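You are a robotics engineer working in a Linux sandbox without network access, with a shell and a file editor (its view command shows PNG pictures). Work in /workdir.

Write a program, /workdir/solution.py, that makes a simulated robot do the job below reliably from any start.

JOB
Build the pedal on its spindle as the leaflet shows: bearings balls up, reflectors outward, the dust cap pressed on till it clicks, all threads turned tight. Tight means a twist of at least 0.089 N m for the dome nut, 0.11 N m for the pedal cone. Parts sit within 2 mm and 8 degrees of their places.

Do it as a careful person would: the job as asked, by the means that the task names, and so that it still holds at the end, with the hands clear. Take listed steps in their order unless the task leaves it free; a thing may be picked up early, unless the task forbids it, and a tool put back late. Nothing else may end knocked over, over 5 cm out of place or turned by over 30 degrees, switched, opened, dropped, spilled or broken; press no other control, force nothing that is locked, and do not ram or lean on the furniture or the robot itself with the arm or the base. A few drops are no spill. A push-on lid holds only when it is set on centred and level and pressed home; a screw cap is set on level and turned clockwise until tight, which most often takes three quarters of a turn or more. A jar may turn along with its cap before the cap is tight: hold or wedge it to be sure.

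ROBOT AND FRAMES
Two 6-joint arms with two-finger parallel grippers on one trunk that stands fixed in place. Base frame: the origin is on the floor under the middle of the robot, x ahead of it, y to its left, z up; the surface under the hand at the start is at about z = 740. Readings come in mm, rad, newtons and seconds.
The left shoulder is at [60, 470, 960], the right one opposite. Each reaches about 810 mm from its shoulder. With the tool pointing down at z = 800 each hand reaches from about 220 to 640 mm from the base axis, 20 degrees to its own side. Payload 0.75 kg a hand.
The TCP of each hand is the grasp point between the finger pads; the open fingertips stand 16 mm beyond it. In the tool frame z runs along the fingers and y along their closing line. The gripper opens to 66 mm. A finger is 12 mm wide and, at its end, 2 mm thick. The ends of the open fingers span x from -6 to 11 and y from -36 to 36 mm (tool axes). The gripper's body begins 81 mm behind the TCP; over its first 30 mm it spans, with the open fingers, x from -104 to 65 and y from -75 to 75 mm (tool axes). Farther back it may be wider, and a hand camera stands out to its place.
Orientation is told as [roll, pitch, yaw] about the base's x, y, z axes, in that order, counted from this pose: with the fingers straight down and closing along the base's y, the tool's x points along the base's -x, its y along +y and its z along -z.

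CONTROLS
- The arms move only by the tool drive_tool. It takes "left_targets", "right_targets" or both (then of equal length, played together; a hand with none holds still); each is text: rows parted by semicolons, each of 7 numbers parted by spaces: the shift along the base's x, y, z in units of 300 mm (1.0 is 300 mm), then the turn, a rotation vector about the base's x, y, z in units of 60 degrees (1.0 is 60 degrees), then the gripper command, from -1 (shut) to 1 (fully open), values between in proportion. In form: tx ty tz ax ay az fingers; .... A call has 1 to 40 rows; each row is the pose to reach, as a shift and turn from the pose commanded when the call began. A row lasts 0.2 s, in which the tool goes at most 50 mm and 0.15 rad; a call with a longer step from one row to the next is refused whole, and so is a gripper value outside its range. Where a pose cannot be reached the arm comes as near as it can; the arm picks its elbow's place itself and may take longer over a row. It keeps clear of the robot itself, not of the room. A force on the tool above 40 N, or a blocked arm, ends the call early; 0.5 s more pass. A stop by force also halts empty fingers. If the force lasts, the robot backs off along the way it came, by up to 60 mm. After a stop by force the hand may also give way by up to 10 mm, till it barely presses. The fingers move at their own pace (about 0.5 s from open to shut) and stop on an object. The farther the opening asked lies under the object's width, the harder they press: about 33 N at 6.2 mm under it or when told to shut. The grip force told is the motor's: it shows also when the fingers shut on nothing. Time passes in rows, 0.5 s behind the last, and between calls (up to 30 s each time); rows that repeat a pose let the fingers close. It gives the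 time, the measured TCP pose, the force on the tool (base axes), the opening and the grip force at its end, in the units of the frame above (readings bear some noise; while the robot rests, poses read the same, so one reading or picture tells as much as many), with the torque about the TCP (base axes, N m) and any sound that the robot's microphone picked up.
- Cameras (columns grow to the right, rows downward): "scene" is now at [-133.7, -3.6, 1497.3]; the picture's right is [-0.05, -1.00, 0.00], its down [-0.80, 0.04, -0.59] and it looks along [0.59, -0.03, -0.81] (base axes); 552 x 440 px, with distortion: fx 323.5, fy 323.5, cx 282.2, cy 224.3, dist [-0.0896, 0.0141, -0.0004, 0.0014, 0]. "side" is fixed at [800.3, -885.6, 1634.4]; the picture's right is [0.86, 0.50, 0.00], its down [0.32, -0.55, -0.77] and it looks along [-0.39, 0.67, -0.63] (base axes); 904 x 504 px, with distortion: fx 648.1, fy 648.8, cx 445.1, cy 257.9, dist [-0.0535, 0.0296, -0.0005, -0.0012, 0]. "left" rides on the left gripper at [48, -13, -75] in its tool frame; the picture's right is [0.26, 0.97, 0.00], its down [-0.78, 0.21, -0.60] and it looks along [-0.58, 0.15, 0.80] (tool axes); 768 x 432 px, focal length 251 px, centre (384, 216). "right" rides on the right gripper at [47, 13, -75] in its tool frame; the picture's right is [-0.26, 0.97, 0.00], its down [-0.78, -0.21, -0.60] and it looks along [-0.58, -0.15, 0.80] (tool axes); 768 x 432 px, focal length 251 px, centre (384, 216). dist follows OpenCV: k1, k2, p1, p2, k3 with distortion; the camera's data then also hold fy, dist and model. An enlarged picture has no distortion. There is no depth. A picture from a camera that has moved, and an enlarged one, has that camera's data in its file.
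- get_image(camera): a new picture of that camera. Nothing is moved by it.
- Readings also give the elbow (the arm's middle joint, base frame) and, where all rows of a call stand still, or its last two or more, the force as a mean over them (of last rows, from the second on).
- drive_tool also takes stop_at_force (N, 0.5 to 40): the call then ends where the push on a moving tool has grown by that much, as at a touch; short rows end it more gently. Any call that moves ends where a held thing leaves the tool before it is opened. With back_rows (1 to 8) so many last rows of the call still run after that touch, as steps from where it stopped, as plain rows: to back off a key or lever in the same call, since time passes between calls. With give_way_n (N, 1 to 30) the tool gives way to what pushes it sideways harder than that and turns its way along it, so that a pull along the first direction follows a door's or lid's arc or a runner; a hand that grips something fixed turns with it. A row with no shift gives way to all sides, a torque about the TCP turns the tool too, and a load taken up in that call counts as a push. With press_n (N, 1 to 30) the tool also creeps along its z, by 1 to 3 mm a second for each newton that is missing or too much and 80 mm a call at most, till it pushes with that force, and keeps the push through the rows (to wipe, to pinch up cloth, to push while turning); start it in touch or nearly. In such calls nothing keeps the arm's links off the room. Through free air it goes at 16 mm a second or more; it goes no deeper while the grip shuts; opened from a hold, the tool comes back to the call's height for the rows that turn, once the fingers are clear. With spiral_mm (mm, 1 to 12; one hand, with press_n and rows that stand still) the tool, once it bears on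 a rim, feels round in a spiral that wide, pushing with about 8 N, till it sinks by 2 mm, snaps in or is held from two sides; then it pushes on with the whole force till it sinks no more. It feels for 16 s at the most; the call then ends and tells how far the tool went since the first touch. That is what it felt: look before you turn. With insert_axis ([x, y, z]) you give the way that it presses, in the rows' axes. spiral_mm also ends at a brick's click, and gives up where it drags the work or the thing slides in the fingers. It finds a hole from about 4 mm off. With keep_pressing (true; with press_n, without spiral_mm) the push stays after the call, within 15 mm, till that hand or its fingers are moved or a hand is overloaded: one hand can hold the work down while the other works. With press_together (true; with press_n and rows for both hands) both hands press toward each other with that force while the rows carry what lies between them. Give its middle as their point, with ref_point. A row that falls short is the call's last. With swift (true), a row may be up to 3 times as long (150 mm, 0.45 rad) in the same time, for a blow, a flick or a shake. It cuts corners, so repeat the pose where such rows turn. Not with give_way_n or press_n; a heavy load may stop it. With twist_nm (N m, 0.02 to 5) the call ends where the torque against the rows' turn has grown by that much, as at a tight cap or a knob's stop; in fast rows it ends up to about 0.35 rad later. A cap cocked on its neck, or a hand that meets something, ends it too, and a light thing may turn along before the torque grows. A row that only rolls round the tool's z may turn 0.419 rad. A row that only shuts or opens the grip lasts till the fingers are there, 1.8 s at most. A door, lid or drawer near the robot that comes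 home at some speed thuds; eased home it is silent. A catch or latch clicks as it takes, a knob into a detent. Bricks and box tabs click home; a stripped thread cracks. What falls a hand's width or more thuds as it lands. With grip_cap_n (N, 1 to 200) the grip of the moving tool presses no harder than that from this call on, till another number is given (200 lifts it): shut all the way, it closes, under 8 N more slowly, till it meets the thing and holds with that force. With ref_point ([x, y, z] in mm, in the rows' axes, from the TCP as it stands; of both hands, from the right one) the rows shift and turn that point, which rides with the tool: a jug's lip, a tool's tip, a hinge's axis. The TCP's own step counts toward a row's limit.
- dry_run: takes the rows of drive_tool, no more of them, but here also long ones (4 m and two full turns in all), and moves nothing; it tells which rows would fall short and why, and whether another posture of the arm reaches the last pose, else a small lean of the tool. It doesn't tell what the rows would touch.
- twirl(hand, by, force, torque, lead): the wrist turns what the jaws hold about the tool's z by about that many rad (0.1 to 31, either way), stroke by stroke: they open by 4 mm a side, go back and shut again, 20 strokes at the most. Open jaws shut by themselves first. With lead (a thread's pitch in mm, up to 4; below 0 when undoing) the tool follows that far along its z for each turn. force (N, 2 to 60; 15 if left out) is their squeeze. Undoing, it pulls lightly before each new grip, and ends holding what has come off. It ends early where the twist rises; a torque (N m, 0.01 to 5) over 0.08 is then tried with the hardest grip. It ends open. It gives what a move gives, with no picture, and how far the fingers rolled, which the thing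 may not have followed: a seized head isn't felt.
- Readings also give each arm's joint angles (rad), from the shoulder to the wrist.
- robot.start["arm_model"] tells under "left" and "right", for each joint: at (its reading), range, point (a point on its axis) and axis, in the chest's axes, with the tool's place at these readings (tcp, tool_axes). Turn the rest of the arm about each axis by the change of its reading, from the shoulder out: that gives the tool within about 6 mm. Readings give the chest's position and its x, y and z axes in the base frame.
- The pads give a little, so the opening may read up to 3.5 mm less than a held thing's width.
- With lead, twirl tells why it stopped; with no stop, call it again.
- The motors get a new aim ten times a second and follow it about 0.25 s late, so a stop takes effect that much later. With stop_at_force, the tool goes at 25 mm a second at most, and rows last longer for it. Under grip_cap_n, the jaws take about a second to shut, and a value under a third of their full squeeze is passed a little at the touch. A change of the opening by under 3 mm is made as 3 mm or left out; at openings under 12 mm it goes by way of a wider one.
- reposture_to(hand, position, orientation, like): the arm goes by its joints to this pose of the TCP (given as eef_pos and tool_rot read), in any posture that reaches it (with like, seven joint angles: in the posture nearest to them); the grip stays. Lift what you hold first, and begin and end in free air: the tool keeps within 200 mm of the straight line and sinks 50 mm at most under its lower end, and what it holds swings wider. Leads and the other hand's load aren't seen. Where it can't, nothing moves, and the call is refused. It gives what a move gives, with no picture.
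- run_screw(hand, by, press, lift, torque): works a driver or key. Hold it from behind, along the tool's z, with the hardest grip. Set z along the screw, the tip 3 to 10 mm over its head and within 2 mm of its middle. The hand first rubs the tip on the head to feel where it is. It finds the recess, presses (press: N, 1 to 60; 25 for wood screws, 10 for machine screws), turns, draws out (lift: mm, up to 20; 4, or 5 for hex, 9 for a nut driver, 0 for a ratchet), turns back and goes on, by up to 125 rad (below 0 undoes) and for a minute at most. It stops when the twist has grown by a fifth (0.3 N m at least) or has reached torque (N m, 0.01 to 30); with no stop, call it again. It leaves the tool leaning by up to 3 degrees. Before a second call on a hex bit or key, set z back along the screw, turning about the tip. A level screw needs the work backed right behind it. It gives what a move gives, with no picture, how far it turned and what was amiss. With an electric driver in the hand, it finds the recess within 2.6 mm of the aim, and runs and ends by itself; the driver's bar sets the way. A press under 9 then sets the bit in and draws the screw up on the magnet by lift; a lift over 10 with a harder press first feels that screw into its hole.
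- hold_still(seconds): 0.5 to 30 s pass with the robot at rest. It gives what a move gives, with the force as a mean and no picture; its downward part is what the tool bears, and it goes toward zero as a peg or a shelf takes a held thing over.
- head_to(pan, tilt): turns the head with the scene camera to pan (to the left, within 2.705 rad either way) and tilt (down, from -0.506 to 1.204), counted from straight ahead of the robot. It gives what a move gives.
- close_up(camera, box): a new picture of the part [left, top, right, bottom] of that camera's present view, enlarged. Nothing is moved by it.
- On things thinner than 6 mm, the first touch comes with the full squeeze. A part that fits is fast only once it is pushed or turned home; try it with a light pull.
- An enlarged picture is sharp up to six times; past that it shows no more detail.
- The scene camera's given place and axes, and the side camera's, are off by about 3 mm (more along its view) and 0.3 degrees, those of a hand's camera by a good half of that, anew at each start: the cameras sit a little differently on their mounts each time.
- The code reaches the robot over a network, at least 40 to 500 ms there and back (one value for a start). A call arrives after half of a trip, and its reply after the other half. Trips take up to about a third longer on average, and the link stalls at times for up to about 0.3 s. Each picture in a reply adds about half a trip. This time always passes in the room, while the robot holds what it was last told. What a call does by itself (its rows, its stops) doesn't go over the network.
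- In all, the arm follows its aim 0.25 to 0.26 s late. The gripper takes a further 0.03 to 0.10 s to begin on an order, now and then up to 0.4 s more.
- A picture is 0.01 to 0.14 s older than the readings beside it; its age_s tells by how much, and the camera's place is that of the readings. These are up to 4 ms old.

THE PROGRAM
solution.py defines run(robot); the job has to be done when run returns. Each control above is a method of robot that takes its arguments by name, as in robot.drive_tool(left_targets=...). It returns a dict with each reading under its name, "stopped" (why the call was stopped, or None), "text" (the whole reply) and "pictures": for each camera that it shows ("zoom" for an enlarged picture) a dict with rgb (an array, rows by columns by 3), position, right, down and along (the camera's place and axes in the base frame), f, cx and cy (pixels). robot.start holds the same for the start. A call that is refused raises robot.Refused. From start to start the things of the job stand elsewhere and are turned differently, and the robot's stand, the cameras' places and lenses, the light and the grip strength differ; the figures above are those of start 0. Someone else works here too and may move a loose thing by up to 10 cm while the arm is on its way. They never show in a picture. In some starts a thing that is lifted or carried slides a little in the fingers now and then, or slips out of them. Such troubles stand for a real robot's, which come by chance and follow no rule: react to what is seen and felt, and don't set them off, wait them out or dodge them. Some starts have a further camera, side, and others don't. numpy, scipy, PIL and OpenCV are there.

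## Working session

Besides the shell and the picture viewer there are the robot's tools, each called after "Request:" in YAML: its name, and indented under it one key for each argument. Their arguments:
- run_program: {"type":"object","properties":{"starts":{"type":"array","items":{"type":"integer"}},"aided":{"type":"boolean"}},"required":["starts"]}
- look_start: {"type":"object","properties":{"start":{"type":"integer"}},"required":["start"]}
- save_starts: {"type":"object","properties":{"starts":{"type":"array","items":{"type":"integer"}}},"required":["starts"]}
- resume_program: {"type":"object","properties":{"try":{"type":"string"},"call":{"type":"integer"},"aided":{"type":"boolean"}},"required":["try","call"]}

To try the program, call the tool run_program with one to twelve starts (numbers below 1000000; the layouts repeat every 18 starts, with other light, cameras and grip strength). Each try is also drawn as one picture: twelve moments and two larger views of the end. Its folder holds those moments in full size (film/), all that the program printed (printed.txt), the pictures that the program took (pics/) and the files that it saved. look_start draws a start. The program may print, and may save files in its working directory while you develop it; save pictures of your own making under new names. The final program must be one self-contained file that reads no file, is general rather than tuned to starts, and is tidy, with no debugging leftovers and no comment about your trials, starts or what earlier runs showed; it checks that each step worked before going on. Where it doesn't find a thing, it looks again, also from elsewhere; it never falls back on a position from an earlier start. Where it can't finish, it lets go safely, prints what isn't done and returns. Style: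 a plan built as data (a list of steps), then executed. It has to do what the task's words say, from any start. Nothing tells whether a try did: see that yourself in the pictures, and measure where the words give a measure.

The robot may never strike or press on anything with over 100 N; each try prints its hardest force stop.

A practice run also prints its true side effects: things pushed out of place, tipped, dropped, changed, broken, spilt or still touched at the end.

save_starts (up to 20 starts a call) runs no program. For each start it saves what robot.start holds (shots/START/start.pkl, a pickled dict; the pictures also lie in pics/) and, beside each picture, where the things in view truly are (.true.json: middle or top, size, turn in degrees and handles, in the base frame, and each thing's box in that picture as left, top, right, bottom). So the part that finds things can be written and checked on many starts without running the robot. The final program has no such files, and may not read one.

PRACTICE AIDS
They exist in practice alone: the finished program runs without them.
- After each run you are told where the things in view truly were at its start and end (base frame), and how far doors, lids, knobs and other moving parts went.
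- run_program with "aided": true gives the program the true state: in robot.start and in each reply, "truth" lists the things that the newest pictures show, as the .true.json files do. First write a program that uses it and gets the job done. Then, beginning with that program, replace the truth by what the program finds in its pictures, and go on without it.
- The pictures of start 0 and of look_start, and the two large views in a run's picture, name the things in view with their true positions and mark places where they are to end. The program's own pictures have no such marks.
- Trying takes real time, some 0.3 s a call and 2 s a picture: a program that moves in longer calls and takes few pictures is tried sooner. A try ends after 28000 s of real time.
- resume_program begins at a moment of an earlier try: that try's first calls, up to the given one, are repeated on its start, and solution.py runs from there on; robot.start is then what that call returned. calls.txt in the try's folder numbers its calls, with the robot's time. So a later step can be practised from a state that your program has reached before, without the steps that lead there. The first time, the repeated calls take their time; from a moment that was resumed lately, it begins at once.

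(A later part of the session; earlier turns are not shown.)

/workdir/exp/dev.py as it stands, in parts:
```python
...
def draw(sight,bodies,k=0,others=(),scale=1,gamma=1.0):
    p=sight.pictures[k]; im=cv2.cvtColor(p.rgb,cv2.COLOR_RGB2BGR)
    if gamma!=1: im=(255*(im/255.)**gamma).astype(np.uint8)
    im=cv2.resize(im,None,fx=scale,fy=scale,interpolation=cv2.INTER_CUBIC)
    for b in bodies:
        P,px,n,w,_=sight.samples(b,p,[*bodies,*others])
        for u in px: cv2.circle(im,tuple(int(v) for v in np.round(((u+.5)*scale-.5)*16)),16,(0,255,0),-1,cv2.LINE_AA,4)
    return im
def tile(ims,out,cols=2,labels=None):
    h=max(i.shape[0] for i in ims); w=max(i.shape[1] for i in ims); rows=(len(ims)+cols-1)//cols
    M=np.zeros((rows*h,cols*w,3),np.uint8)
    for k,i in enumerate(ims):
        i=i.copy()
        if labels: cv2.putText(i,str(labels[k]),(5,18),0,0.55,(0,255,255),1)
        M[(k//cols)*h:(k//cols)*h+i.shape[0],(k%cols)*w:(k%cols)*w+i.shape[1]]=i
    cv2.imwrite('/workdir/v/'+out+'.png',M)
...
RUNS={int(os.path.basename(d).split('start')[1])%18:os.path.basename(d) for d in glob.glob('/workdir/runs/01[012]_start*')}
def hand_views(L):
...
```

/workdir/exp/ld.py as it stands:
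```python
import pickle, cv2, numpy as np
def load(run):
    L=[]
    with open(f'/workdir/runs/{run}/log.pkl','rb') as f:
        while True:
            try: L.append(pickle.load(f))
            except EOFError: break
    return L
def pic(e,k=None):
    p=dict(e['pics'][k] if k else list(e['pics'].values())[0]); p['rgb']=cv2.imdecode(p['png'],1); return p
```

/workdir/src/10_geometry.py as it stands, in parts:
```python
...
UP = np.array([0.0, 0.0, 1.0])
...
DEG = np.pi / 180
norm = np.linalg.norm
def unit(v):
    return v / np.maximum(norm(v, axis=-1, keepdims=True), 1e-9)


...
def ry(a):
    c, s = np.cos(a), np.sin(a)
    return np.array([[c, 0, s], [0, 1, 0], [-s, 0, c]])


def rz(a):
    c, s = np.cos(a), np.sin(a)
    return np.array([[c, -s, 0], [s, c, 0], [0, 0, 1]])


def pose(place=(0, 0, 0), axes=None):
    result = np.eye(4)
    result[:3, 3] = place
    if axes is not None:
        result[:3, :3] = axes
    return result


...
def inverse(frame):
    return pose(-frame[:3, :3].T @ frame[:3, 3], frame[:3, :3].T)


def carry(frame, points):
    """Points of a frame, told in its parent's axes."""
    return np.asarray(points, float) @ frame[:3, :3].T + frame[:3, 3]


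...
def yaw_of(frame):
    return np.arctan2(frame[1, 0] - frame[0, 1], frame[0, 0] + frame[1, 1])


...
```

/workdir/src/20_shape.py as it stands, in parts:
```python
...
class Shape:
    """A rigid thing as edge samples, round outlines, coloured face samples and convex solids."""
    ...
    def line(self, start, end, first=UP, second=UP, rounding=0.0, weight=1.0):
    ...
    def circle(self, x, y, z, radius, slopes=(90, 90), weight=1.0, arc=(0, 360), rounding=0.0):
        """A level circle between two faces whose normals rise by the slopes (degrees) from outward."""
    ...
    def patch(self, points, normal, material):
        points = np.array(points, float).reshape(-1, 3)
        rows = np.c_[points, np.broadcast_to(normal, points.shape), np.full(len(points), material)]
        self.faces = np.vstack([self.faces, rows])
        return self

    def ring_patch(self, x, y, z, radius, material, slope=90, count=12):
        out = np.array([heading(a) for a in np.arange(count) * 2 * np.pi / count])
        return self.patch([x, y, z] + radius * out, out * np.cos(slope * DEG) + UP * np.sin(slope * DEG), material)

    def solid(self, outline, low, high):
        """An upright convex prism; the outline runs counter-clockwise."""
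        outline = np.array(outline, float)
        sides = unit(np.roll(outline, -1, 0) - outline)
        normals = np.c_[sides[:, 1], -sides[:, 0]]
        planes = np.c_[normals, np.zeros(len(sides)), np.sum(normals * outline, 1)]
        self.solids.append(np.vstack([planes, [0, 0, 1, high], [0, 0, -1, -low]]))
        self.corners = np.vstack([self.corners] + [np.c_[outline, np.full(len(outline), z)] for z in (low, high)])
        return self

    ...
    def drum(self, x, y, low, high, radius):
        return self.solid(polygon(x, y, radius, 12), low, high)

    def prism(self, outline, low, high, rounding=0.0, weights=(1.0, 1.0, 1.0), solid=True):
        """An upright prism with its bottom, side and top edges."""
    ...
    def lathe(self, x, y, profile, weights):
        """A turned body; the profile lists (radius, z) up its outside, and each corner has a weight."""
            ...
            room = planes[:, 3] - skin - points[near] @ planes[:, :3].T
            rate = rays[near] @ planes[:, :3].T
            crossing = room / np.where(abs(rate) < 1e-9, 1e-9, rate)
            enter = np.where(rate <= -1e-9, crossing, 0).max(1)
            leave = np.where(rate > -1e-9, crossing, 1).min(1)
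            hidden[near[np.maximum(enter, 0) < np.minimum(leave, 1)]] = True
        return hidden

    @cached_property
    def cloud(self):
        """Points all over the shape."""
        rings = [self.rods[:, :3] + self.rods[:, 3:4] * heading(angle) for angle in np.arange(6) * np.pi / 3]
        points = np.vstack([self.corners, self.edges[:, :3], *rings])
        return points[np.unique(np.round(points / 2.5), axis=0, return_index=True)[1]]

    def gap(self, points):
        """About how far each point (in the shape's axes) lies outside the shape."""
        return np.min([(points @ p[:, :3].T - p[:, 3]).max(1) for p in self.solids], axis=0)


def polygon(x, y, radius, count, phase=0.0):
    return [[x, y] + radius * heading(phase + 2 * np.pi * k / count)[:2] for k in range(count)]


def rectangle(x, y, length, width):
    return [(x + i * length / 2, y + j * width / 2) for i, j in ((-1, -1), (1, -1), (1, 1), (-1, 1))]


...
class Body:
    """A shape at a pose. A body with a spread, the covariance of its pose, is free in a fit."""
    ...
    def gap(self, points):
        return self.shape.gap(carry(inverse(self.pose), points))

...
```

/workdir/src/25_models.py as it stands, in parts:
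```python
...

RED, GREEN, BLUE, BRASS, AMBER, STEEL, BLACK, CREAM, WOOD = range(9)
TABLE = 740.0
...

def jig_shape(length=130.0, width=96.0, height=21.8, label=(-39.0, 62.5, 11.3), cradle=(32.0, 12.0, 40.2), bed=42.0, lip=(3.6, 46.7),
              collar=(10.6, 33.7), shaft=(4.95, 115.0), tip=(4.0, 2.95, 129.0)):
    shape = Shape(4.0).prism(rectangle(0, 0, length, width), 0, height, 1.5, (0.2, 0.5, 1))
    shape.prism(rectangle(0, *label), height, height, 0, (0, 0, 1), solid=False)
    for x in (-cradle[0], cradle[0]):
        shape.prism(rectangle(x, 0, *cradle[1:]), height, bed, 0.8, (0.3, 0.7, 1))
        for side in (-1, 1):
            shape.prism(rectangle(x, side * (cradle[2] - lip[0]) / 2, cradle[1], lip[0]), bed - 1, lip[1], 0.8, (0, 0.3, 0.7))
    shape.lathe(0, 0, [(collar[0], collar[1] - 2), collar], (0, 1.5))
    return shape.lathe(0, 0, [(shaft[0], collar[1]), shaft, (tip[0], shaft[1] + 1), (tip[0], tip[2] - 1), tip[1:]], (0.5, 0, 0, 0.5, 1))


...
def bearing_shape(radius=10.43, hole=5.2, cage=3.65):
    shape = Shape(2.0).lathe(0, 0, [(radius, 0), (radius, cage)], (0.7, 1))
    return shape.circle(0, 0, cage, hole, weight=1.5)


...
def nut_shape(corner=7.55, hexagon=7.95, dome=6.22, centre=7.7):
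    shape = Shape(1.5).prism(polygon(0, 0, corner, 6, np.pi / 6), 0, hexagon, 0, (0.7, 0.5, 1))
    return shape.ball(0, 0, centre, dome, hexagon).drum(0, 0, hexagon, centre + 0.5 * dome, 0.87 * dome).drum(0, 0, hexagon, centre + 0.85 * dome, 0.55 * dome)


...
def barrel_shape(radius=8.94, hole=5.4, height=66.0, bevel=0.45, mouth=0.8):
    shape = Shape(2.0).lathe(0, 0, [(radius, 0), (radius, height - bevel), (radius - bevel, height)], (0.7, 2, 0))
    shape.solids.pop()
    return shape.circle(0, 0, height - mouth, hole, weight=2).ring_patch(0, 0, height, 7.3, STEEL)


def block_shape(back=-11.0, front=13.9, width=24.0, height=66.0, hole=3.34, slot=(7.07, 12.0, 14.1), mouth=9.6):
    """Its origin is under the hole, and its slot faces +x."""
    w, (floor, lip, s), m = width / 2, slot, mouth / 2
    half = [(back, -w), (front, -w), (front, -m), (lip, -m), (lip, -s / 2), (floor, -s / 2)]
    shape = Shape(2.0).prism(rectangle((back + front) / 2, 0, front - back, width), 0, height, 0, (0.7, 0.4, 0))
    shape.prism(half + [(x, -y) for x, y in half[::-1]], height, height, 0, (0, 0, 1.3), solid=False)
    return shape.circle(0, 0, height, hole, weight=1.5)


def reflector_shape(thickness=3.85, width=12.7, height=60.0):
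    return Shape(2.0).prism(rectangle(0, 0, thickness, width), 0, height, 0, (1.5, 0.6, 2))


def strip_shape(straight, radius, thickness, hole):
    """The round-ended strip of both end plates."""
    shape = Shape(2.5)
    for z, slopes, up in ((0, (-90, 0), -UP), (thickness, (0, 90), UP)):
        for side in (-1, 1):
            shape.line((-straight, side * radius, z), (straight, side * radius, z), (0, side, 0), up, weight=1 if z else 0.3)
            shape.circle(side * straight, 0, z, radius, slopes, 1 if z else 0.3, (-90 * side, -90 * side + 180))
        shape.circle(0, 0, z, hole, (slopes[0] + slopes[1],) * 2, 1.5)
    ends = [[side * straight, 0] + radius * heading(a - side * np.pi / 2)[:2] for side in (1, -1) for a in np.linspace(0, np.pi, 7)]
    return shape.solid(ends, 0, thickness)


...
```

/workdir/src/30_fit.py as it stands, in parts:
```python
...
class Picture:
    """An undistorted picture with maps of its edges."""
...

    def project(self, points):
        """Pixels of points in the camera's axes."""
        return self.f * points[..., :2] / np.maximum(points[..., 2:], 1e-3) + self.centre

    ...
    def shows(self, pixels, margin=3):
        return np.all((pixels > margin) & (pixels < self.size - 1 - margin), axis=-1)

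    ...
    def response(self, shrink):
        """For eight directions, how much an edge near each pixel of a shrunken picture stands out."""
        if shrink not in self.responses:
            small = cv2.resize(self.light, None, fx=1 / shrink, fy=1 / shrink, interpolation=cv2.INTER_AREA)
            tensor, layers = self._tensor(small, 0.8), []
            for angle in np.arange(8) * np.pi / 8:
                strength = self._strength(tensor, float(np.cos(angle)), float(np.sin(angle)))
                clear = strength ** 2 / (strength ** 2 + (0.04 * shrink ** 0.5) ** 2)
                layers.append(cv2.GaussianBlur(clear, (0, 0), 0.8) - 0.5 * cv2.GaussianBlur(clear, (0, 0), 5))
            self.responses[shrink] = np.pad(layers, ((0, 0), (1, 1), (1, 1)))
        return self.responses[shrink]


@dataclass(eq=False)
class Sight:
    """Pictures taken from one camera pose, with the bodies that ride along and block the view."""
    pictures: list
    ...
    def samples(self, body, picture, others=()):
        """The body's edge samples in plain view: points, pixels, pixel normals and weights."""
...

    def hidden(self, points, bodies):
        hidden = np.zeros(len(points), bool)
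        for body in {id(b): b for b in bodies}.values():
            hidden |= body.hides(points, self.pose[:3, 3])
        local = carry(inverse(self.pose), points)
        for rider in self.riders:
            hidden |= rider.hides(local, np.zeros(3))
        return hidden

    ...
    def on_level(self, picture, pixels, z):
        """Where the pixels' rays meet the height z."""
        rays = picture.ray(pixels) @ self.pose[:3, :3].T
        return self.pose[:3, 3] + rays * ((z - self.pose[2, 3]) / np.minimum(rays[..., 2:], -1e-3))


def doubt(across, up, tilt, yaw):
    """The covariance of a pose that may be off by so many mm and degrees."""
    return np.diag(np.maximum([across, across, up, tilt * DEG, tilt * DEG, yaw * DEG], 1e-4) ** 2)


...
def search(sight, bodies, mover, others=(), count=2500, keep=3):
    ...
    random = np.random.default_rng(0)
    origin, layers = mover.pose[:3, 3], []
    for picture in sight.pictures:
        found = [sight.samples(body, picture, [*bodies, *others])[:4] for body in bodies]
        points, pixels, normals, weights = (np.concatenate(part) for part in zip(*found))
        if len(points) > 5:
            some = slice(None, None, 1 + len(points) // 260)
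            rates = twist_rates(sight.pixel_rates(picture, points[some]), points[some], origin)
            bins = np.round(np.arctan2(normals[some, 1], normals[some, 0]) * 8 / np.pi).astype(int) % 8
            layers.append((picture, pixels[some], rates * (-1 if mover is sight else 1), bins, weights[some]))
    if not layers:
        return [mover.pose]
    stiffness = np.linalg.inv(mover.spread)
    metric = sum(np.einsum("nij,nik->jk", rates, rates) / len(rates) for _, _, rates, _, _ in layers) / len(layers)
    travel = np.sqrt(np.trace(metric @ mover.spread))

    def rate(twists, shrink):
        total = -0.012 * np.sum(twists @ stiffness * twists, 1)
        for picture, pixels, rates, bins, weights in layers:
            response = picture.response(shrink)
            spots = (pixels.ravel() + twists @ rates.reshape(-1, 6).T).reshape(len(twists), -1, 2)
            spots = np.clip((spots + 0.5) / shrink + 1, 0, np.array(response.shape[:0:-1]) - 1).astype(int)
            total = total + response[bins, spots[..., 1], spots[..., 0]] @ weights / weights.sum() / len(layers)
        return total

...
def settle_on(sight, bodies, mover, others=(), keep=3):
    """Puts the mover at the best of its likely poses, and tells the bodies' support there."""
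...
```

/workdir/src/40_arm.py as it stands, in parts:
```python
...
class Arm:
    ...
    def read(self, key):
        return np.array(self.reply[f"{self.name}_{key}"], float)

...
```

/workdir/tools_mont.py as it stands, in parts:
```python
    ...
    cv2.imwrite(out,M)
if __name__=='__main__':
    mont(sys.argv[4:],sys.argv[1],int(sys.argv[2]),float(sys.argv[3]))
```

View /workdir/v/a.png

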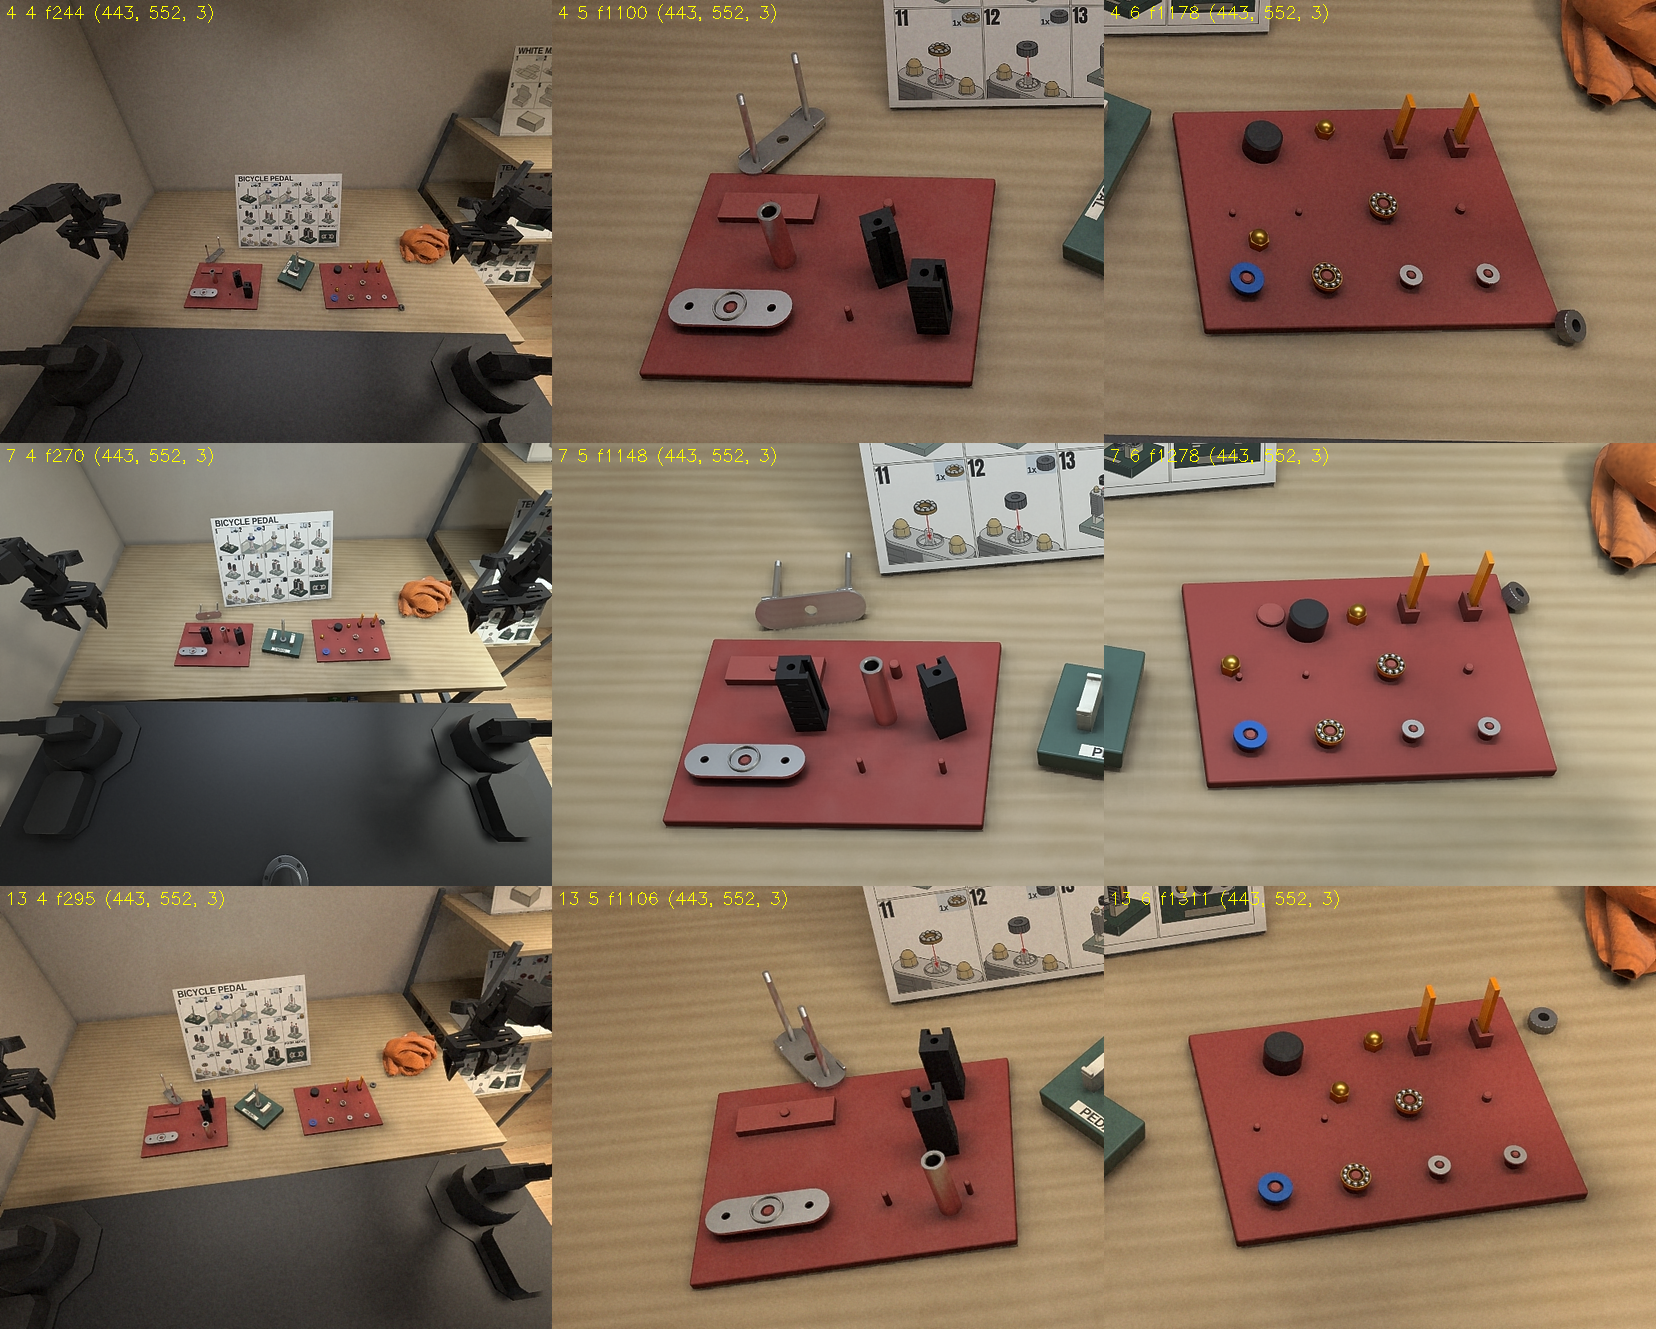

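```bash
cd /workdir/exp && cat calib.py && cat > c2.py <<'E'
from dev import *
for s in range(18):
    L=load(RUNS[s]); out=[]
    for e in [L[4],L[5],L[6]]+[v[2][0] for v in hand_views(L)[:1]]+[v[2][0] for v in hand_views(L) if v[0]=='right'][:1]:
        p=Picture(pic(e)); S=Sight([p],p.told)
        g=np.mgrid[5:p.size[0]:8,5:p.size[1]:8].reshape(2,-1).T; P=S.on_level(p,g,TABLE); g=g[(abs(P[:,0]-450)<200)&(abs(P[:,1])<550)]
        l=p.light[g[:,1],g[:,0]]; F=np.c_[l.mean(1),l[:,0]-l[:,1],l[:,1]-l[:,2]]
        m=(abs(F[:,1]-.14)<.17)&(abs(F[:,2]-.28)<.18)&(F[:,0]>4.3)
        out.append(f"{np.median(F[m],0)} {m.mean():.2f}")
    print(s,*out)
E
python c2.py
```

```text
from dev import *
import inspect
class Param:
    def __init__(s,fn,fixed=(),sig=1.5):
        s.fn=fn; s.d={k:p.default for k,p in inspect.signature(fn).parameters.items()}
        s.keys=[(k,i) for k,v in s.d.items() for i in (range(len(v)) if isinstance(v,tuple) else [None]) if k not in fixed and (k,i) not in fixed]
        s.x=np.array([s.d[k] if i is None else s.d[k][i] for k,i in s.keys],float); s.x0=s.x.copy(); s.sig=sig
    def kw(s,x):
        d={k:list(v) if isinstance(v,tuple) else v for k,v in s.d.items()}
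        for (k,i),v in zip(s.keys,x):
            if i is None: d[k]=float(v)
            else: d[k][i]=float(v)
        return {k:tuple(v) if isinstance(v,list) else v for k,v in d.items()}
    def shape(s,x=None): return s.fn(**s.kw(s.x if x is None else x))
def bundle(sights,bodies,params,reaches=(8,5,4,3,3),which=None,verbose=True):
    "params: {body: Param}"
    free=[i for i in [*sights,*bodies] if i.spread is not None]; col={i:6*k for k,i in enumerate(free)}; n=6*len(free)
    PS=list({id(p):p for p in params.values()}.values())
    for p in PS: p.col=n; n+=len(p.x)
    means={i:i.pose for i in free}
    st=block_diag(*[np.linalg.inv(i.spread) for i in free],*[np.eye(len(p.x))*p.sig**-2 for p in PS])
    for reach in reaches:
        for p in PS:
            p.sh=p.shape(); p.alt=[p.shape(p.x+1e-3*e) for e in np.eye(len(p.x))]
        for b,p in params.items(): b.shape=p.sh
        B=[]
        for s in sights:
            for b in (which(s) if which else bodies):
                for pic_ in s.pictures:
                    P,px,nr,w,ch=s.samples(b,pic_,which(s) if which else bodies)
                    if not len(P): continue
                    sl=np.einsum('ni,nij->nj',nr,s.pixel_rates(pic_,P)); J=np.zeros((len(P),n),np.float32)
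                    for it,sg in((b,1),(s,-1)):
                        if it in col: J[:,col[it]:col[it]+6]=sg*twist_rates(sl,P,it.pose[:3,3])
                    if b in params:
                        p=params[b]; eye=carry(inverse(b.pose),s.pose[:3,3]); base=b.shape.outline(eye)[0]
                        for k,a in enumerate(p.alt):
                            q=a.outline(eye)[0]
                            if len(q)==len(base): J[:,p.col+k]=np.sum(sl*(((q-base)[ch]/1e-3)@b.pose[:3,:3].T),1)
                    w=w*np.clip(norm(sl,axis=1)/3,0.1,1)**2
                    B.append((J,w,*pic_.crossings(px,nr,reach)))
        J,w,off,cl=(np.concatenate(x) for x in zip(*B))
        import scipy.sparse as sp
        J=sp.csr_matrix(J).astype(float)
        dr=np.concatenate([difference(i.pose,means[i]) for i in free]+[p.x-p.x0 for p in PS]); step=np.zeros(n)
        for width in np.geomspace(reach/2,max(reach/5,1.),8):
            o=cl*np.exp(-.5*((off-(J@step)[:,None])/width)**2); t=o.sum(1)+1e-9; tr=w*t/(t+.25)/(2*max(width,1.5)**2)
            A=(J.T@J.multiply(tr[:,None])).toarray()+st; step=np.linalg.solve(A,J.T@(tr*(o*off).sum(1)/t)-st@dr)
        for i,k in col.items(): i.pose=nudged(i.pose,step[k:k+6])
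        for p in PS: p.x=p.x+step[p.col:p.col+len(p.x)]
    sd=np.sqrt(np.diag(np.linalg.inv(A)))
    for b,p in params.items(): b.shape=p.shape()
    if verbose:
      for p in PS: print(p.fn.__name__,' '.join(f"{k}{'' if i is None else i}={v:.2f}({e:.2f})" for (k,i),v,e in zip(p.keys,p.x,sd[p.col:])))
0 [5.11 0.18 0.27] 0.71 [5.06 0.18 0.27] 0.66 [5.08 0.19 0.28] 0.57 [4.96 0.18 0.27] 0.48 [5.16 0.18 0.27] 0.37
1 [5.07 0.17 0.28] 0.66 [5.04 0.16 0.28] 0.59 [5.11 0.16 0.29] 0.66 [4.97 0.17 0.29] 0.43 [4.93 0.17 0.32] 0.44
2 [5.08 0.15 0.26] 0.65 [5.05 0.15 0.26] 0.56 [5.1  0.15 0.26] 0.66 [5.16 0.16 0.26] 0.45 [5.24 0.18 0.27] 0.48
3 [5.06 0.15 0.21] 0.69 [5.01 0.15 0.2 ] 0.67 [5.07 0.14 0.22] 0.56 [4.97 0.11 0.19] 0.49 [5.03 0.14 0.21] 0.39
4 [4.92 0.14 0.2 ] 0.67 [4.87 0.14 0.2 ] 0.61 [4.96 0.14 0.21] 0.58 [4.96 0.14 0.21] 0.46 [4.94 0.14 0.23] 0.41
5 [5.21 0.14 0.23] 0.67 [5.12 0.14 0.22] 0.57 [5.18 0.13 0.23] 0.61 [5.14 0.1  0.19] 0.34 [5.23 0.13 0.23] 0.40
6 [5.07 0.16 0.2 ] 0.73 [5.03 0.16 0.19] 0.66 [5.08 0.16 0.2 ] 0.64 [5.04 0.14 0.21] 0.51 [5.13 0.15 0.23] 0.45
7 [5.16 0.06 0.16] 0.73 [5.11 0.06 0.15] 0.62 [5.17 0.06 0.16] 0.63 [5.03 0.13 0.2 ] 0.42 [5.23 0.11 0.18] 0.45
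8 [4.99 0.16 0.27] 0.70 [4.92 0.16 0.27] 0.65 [4.98 0.16 0.28] 0.62 [5.04 0.21 0.28] 0.49 [5.06 0.18 0.29] 0.41
9 [5.04 0.14 0.22] 0.64 [5.02 0.14 0.21] 0.55 [5.08 0.13 0.23] 0.63 [5.06 0.16 0.21] 0.43 [5.1  0.09 0.18] 0.37
10 [4.98 0.16 0.27] 0.71 [4.9  0.16 0.26] 0.66 [4.97 0.16 0.28] 0.66 [4.95 0.15 0.24] 0.46 [4.97 0.16 0.26] 0.46
11 [5.08 0.13 0.24] 0.66 [5.   0.13 0.24] 0.60 [5.01 0.13 0.24] 0.62 [5.03 0.19 0.27] 0.42 [5.05 0.19 0.28] 0.43
12 [5.03 0.17 0.28] 0.71 [4.96 0.16 0.28] 0.68 [5.05 0.16 0.29] 0.63 [4.92 0.15 0.29] 0.43 [4.98 0.13 0.28] 0.46
13 [5.03 0.16 0.27] 0.73 [4.99 0.16 0.26] 0.65 [5.06 0.16 0.27] 0.64 [4.98 0.14 0.25] 0.47 [5.01 0.17 0.28] 0.47
14 [5.14 0.13 0.21] 0.69 [5.08 0.13 0.21] 0.66 [5.15 0.13 0.21] 0.59 [5.09 0.12 0.2 ] 0.47 [5.2  0.14 0.21] 0.41
15 [5.15 0.13 0.26] 0.63 [5.08 0.12 0.25] 0.47 [5.16 0.13 0.26] 0.60 [5.02 0.17 0.28] 0.40 [5.13 0.21 0.3 ] 0.43
16 [4.96 0.13 0.25] 0.66 [4.94 0.13 0.25] 0.61 [5.03 0.13 0.26] 0.55 [4.96 0.17 0.29] 0.53 [5.14 0.13 0.2 ] 0.29
17 [5.03 0.18 0.28] 0.70 [4.99 0.18 0.28] 0.65 [5.1  0.18 0.29] 0.56 [5.01 0.19 0.27] 0.42 [5.1  0.15 0.26] 0.40
```

```bash
cd /workdir && python - <<'E'
import re
def sub(f,a,b,n=1):
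    s=open(f).read(); assert a in s,(f,a); open(f,'w').write(s.replace(a,b,n))
sub('src/20_shape.py','''    def solid(self, outline, low, high):''','''    def coat(self, material, count=50):
        """Colours the hull of what the shape holds so far."""
        hull, random = ConvexHull(self.corners), np.random.default_rng(0)
        triangles = self.corners[hull.simplices]
        areas = norm(np.cross(triangles[:, 1] - triangles[:, 0], triangles[:, 2] - triangles[:, 0]), axis=1)
        chosen = np.searchsorted(np.cumsum(areas), (np.arange(count) + 0.5) / count * areas.sum())
        points = np.einsum("ni,nij->nj", random.dirichlet([1.5] * 3, count), triangles[chosen])
        return self.patch(points, hull.equations[chosen, :3], material)

    def solid(self, outline, low, high):''')
s=open('src/25_models.py').read()
a=s.index('RED, GREEN'); b=s.index('def jig_shape')
s=s[:a]+'''WOOD, RED, GREEN, BLUE, BRASS, AMBER, PALE, BLACK = range(8)
# Log brightness, red over green and green over blue against the table's wood; then how far each strays.
MATERIALS = np.array([
    [0.00, 0.00, 0.00, 0.30, 0.05, 0.05], [-0.38, 0.45, -0.15, 0.35, 0.10, 0.08],
    [-0.40, -0.30, -0.14, 0.35, 0.08, 0.07], [-0.26, -0.59, -0.70, 0.40, 0.20, 0.20],
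    [-0.50, 0.24, 0.35, 0.45, 0.16, 0.25], [-0.55, 0.41, 0.75, 0.40, 0.13, 0.25],
    [0.00, -0.09, -0.19, 0.45, 0.08, 0.06], [-1.25, -0.07, -0.20, 0.55, 0.12, 0.10]], np.float32)
TABLE = 740.0
MAT = np.array([249.6, 189.6, 9.0])
STUD_OFFSET = 32.0


def mat_shape(pegs, stands):
    """A mat with its pegs (x, y, radius, height) and stands (x, y, length, width, height), about the middle of its top."""
    shape = Shape(7.0).prism(rectangle(0, 0, *MAT[:2]), -MAT[2], 0, 1.0, (0.3, 0, 1)).coat(RED, 120)
    for x, y, radius, height in pegs:
        shape.lathe(x, y, [(radius, 0), (radius, height - 0.8), (radius - 0.8, height)], (0.15, 0.2, 0))
    for *outline, height in stands:
        shape.prism(rectangle(*outline), 0, height, 0, (0.3, 0, 0.5))
    return shape


def small_mat_shape():
    pegs = [(-92, -3, 2.5, 5), (-42, -3, 2.5, 5), (80, -3, 3.6, 5.5), (-60, 57, 11, 3.7)]
    shape = mat_shape(pegs, [(45, 55, 10, 19, 12), (93, 55, 10, 19, 12)])
    for x, y, radius in ((-92, -62, 8), (-35, -62, 8), (20, -3, 8), (25, -62, 5), (80, -62, 5)):
        shape.drum(x, y, 0, 8, radius).drum(x, y, 8, 11, radius / 2)
    return shape.ring_patch(-92, -62, 11.3, 9, BLUE)


def large_mat_shape():
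    pegs = [(28, -45, 2.6, 15.5), (92, -45, 2.6, 15.5), (40, 55, 4.5, 15.5)]
    shape = mat_shape(pegs, [(-62, 55, 80, 25.5, 10)]).solid(rectangle(-66, -45, 80, 25.5), 0, 10)
    return shape.ring_patch(-86, -45, 13, 6, PALE, count=6).ring_patch(-46, -45, 13, 6, PALE, count=6)


def leaflet_shape(width=440.0, length=330.0, lean=30.0, foot=2.0):
    """A board that leans back toward +x from the middle of its foot."""
    corners = np.array([(0, y, z + length / 2) for y, z in rectangle(0, 0, width, length)]) @ ry(lean * DEG).T + foot * UP
    shape, front = Shape(10.0).hull(np.vstack([corners, corners + (4, 0, 0)])), ry(lean * DEG) @ (-1, 0, 0)
    for a, b in zip(corners, np.roll(corners, 1, 0)):
        shape.line(a, b, front, front)
    return shape.coat(PALE, 200)


'''+s[b:]
s=s.replace('STEEL','PALE')
s=s.replace('0, height, 1.5, (0.2, 0.5, 1))\n    shape.prism(rectangle(0, *label), height, height, 0, (0, 0, 1), solid=False)','0, height, 1.5, (0.2, 0.5, 1)).coat(GREEN, 100)\n    shape.prism(rectangle(0, *label), height, height, 0, (0, 0, 1), solid=False)\n    shape.patch([(x, label[0], height) for x in (-28, -25, -22, 22, 25, 28)], UP, PALE)')
s=s.replace("return shape.circle(0, 0, cage, hole, weight=1.5)","return shape.circle(0, 0, cage, hole, weight=1.5).ring_patch(0, 0, cage / 2, radius, BRASS, 0).ring_patch(0, 0, cage, radius - 0.5, BRASS)")
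s=s.replace("0, hexagon, 0, (0.7, 0.5, 1))\n","0, hexagon, 0, (0.7, 0.5, 1)).ring_patch(0, 0, centre + 0.77 * dome, 0.64 * dome, BRASS, 50)\n    shape.ring_patch(0, 0, hexagon / 2, 0.87 * corner, BRASS, 0, 6)\n")
s=s.replace("0, height, 0, (0.7, 0.4, 0))","0, height, 0, (0.7, 0.4, 0)).coat(BLACK)")
s=s.replace("0, height, 0, (1.5, 0.6, 2))","0, height, 0, (1.5, 0.6, 2)).coat(AMBER)")
s=s.replace("return shape.solid(ends, 0, thickness)","return shape.solid(ends, 0, thickness).coat(PALE)")
s=s.replace("    shape.solids.pop()\n    return shape.circle(0, 0, height - mouth","    shape.solids.pop()\n    return shape.circle(0, 0, height - mouth")
open('src/25_models.py','w').write(s)
sub('src/30_fit.py','''    def project(self, points):''','''    @cached_property
    def colours(self):
        """For each material, how well each pixel fits it, from 0 to 1; a rim of zeros is added."""
        features = self.light @ np.float32([[1 / 3, 1, 0], [1 / 3, -1, 1], [1 / 3, 0, -1]]) - np.float32([5.05, 0.15, 0.25])
        wood = features[np.all(abs(features) < (0.7, 0.15, 0.14), axis=2)]
        features -= np.median(np.vstack([wood[::9], np.zeros((500, 3))]), axis=0)
        odds = np.array([np.exp(-0.5 * np.sum(((features - m[:3]) / m[3:]) ** 2, 2)) for m in MATERIALS])
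        return np.pad(odds / (odds.sum(0) + 0.01), ((0, 0), (1, 1), (1, 1)))

    def lookup(self, maps, layers, pixels, shrink=1):
        """Values at these pixels in maps that have a rim and may be shrunken."""
        spots = np.clip((pixels + 0.5) / shrink + 1, 0, np.array(maps.shape[:0:-1]) - 1).astype(int)
        return maps[layers, spots[..., 1], spots[..., 0]]

    def project(self, points):''')
sub('src/30_fit.py','''            response = picture.response(shrink)
            spots = (pixels.ravel() + twists @ rates.reshape(-1, 6).T).reshape(len(twists), -1, 2)
            spots = np.clip((spots + 0.5) / shrink + 1, 0, np.array(response.shape[:0:-1]) - 1).astype(int)
            total = total + response[bins, spots[..., 1], spots[..., 0]] @ weights / weights.sum() / len(layers)''','''            spots = (pixels.ravel() + twists @ rates.reshape(-1, 6).T).reshape(len(twists), -1, 2)
            total = total + picture.edginess(spots, normals, shrink) @ weights / weights.sum() / len(layers)''')
sub('src/30_fit.py','for picture, pixels, rates, bins, weights in layers:','for picture, pixels, rates, normals, weights in layers:')
sub('src/30_fit.py','''            bins = np.round(np.arctan2(normals[some, 1], normals[some, 0]) * 8 / np.pi).astype(int) % 8
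''','')
sub('src/30_fit.py','(-1 if mover is sight else 1), bins, weights[some])','(-1 if mover is sight else 1), normals[some], weights[some])')
sub('src/30_fit.py','''        return self.responses[shrink]
''','''        return self.responses[shrink]

    def edginess(self, pixels, normals, shrink):
        directions = np.round(np.arctan2(normals[:, 1], normals[:, 0]) * 8 / np.pi).astype(int) % 8
        return self.lookup(self.response(shrink), directions, pixels, shrink)
''')
sub('src/30_fit.py','''    def hidden(self, points, bodies):''','''    def faces(self, body, others=()):
        """The body's coloured samples in plain view: points and materials."""
        faces = body.shape.faces
        points = carry(body.pose, faces[:, :3])
        facing = np.sum(unit(self.pose[:3, 3] - points) * (faces[:, 3:6] @ body.pose[:3, :3].T), 1) > 0.15
        chosen = facing & ~self.hidden(points, [body, *others])
        return points[chosen], faces[chosen, 6].astype(int)

    def pixels(self, picture, points):
        return picture.project(carry(inverse(self.pose), points))

    def likeness(self, body, others=()):
        """How well the last picture has the body's colours, from 0 to 1."""
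        picture = self.pictures[-1]
        points, materials = self.faces(body, others)
        pixels = self.pixels(picture, points)
        return picture.lookup(picture.colours, materials, pixels).sum() / (picture.shows(pixels, -1).sum() + 0.5)

    def hidden(self, points, bodies):''')
E
cat > src/45_finding.py <<'E'
# ---------------------------------------------------------------- finding things

class Ground:
    """The table with the mats on it."""

    def __init__(self, mats=()):
        self.mats = list(mats)

    def beyond(self, points):
        """The level way from the nearest mat to each point."""
        ways = np.full(np.shape(points), 1e4)
        for mat in self.mats:
            local = carry(inverse(mat.pose), points)
            way = (local - np.clip(local, -MAT / 2, MAT / 2)) * (1, 1, 0) @ mat.pose[:3, :3].T
            ways = np.where((norm(way, axis=-1) < norm(ways, axis=-1))[..., None], way, ways)
        return ways

    def height(self, points, margin=0.0):
        return TABLE + MAT[2] * (norm(self.beyond(points), axis=-1) <= margin)

    def rested(self, shape, axes, spots):
        """Poses of the shape as it lies, turned so, at each spot; over the edge of a mat it leans."""
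        corners = shape.corners @ axes.T
        foot = corners[corners[:, 2] < corners[:, 2].min() + 1]
        middle = np.r_[(corners.min(0) + corners.max(0))[:2] / 2, corners[:, 2].min()]
        ways = self.beyond(spots)
        distances, spans = norm(ways, axis=1), (unit(ways) @ (foot - middle).T).max(1)
        slopes = ((distances > 0) & (distances < spans)) * np.minimum(0.75, MAT[2] / np.maximum(distances + spans, 1))
        turns = Rotation.from_rotvec(np.cross(UP, unit(ways)) * np.arcsin(slopes)[:, None]).as_matrix()
        frames = np.tile(np.eye(4), (len(spots), 1, 1))
        frames[:, :3, :3] = turns @ axes
        frames[:, :3, 3] = np.c_[spots[:, :2], self.height(spots) + spans * slopes] - turns @ middle
        return frames


class Finder:
    """Looks for shapes all over one picture, outside what is known already."""

    def __init__(self, sight, ground, known):
        self.sight, self.picture, self.ground, self.known = sight, sight.pictures[-1], ground, list(known)
        self.open = np.ones((1, *self.picture.colours.shape[1:]), np.float32)
        for body in self.known:
            if body not in ground.mats:
                pixels = np.clip(sight.pixels(self.picture, carry(body.pose, body.shape.corners)), -5000, 5000)
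                cv2.fillConvexPoly(self.open[0], cv2.convexHull(np.int32(pixels + 1.5)), 0.3)

    def spots(self, pitch):
        """A grid over what the picture shows of the table within the arms' reach."""
        grid = np.mgrid[190:700:pitch, -620:620:pitch, TABLE:TABLE + 1].reshape(3, -1).T
        return grid[self.picture.shows(self.sight.pixels(self.picture, grid))]

    def rate(self, shape, frames, pitch):
        """Rough scores for poses that are all turned about alike."""
        sight, picture = self.sight, self.picture
        body = Body(shape, pose(frames[:, :3, 3].mean(0), frames[0, :3, :3]))
        views = (inverse(sight.pose) @ frames @ inverse(body.pose))[:, :3].astype(np.float32)

        def pixels_of(points, chosen):
            return picture.project(np.float32(np.c_[points, np.ones(len(points))]) @ views[chosen].transpose(0, 2, 1))

        points, materials = sight.faces(body)
        pixels = pixels_of(points, slice(None))
        openness = picture.lookup(self.open, 0, pixels)
        scores = (picture.lookup(picture.colours, materials, pixels) * openness).sum(1) / (len(points) + 0.5)
        best = np.argsort(-scores)[:1 + len(frames) // 6]
        points, _, normals, weights, _ = sight.samples(body, picture)
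        some = slice(None, None, 1 + len(points) // 120)
        shrink = int(np.clip(0.6 * pitch * picture.f / norm(body.place - sight.pose[:3, 3]), 2, 8))
        edges = picture.edginess(pixels_of(points[some], best), normals[some], shrink) @ weights[some] / (weights[some].sum() + 1)
        scores[best] = scores[best] + 4 * np.maximum(edges, 0) * (0.3 + scores[best])
        return scores

    def find(self, shape, rests, period, perches=(), keep=10):
        """The likeliest pose of the shape and its score. It lies in one of the rests, or else on one of the perches."""
        radius = norm(shape.corners[:, :2], axis=1).max()
        pitch = 2.0 + radius / 16
        spots, rough = self.spots(pitch), []
        for rest in rests if len(spots) else []:
            span = period if abs(rest[2, 2]) > 0.99 else 2 * np.pi
            count = int(span * norm(np.ptp(shape.corners @ rest.T, axis=0)[:2]) / 3 / pitch) + 1
            for yaw in np.arange(count) * span / count:
                frames = self.ground.rested(shape, rz(yaw) @ rest, spots)
                scores = self.rate(shape, frames, pitch)
                rough += [(scores[k], frames[k]) for k in np.argsort(-scores)[:30]]
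        starts, marks = [], shape.corners[::1 + len(shape.corners) // 12]
        for _, frame in sorted(rough, key=lambda entry: -entry[0]):
            if all(norm(carry(frame, marks) - carry(other, marks), axis=1).mean() > 1.7 * pitch for other in starts):
                starts.append(frame)
                if len(starts) == keep:
                    break
        return max([self.refine(shape, frame, pitch) for frame in [*starts, *perches]], key=lambda outcome: outcome[1], default=(None, 0))

    def refine(self, shape, frame, pitch):
        corners = carry(frame, shape.corners)
        leans = TABLE + 1 > corners[:, 2].min() and self.ground.height(corners, 2).max() > TABLE
        swing = pitch / norm(np.ptp(corners, axis=0)[:2]) * 2 / DEG
        body = Body(shape, frame, doubt(pitch, 1.5, 6, swing) if leans else doubt(pitch, 0.2, 0.2, swing))
        settle_on(self.sight, [body], body, self.known, keep=2)
        clash = min([other.gap(body.cloud).min() for other in self.known if other not in self.ground.mats], default=0)
        return body.pose, body.support * (0.5 + 0.5 * self.sight.likeness(body, self.known)) * (clash > -1.2)


E
cat > exp/d1.py <<'E'
from dev import *
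def crop_zoom(p,box,size=(552,443)):
    "emulate a zoom from a picture dict"
    k=size[0]/(box[2]-box[0]); M=np.array([[k,0,-box[0]*k],[0,k,-box[1]*k]])
    q=dict(p); q['rgb']=cv2.warpAffine(p['rgb'],M,size,flags=cv2.INTER_CUBIC); q['f']=p['f']*k; q['cx']=(p['cx']-box[0])*k; q['cy']=(p['cy']-box[1])*k; return q
SH=dict(small=small_mat_shape(),large=large_mat_shape(),jig=jig_shape(),leaf=leaflet_shape())
if __name__=='__main__':
  ims=[];res={}
  for s in map(int,sys.argv[1:]):
    L=load(RUNS[s]); p=Picture(pic(L[4])); S=Sight([p],p.told); known=[]; t=time.time(); o=[]
    for n in('jig','leaf','small','large'):
        P,sc=Finder(S,Ground(),known).find(SH[n],[np.eye(3)],2*np.pi); known.append(Body(SH[n],P)); o.append(f"{n} {P[:2,3].round()} {yaw_of(P)/DEG:.0f} {sc:.2f}")
    print(s,*o,round(time.time()-t,1)); ims.append(draw(S,known,scale=2)[100:700,200:900]); res[s]=[b.pose for b in known]
  tile(ims,'a',3)
E
cd exp; OPENBLAS_NUM_THREADS=1 python d1.py 0 4 7 12 15 16
```

```text
0 jig [372. -65.] -87 0.49 leaf [530. -59.] -8 0.39 small [ 369. -280.] -94 0.55 large [415. 212.] -98 0.53 6.1
4 jig [439. -28.] 154 0.36 leaf [524.  12.] 2 0.45 small [ 392. -249.] -87 0.56 large [383. 229.] -90 0.61 5.9
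7 jig [445.  12.] -102 0.50 leaf [598.  10.] 6 0.53 small [445. 248.] 90 0.55 large [ 470. -221.] -87 0.49 6.1
12 jig [367.  28.] -125 0.39 leaf [532.  38.] 14 0.39 small [ 429. -207.] -80 0.50 large [332. 295.] -62 0.63 5.8
15 jig [350. 146.] 162 0.45 leaf [508. 170.] 17 0.51 small [378. -92.] -82 0.57 large [301. 394.] -84 0.49 5.9
16 jig [391. -64.] -144 0.45 leaf [472. -89.] -6 0.42 small [ 317. -316.] -91 0.53 large [343. 189.] -95 0.52 5.9
```

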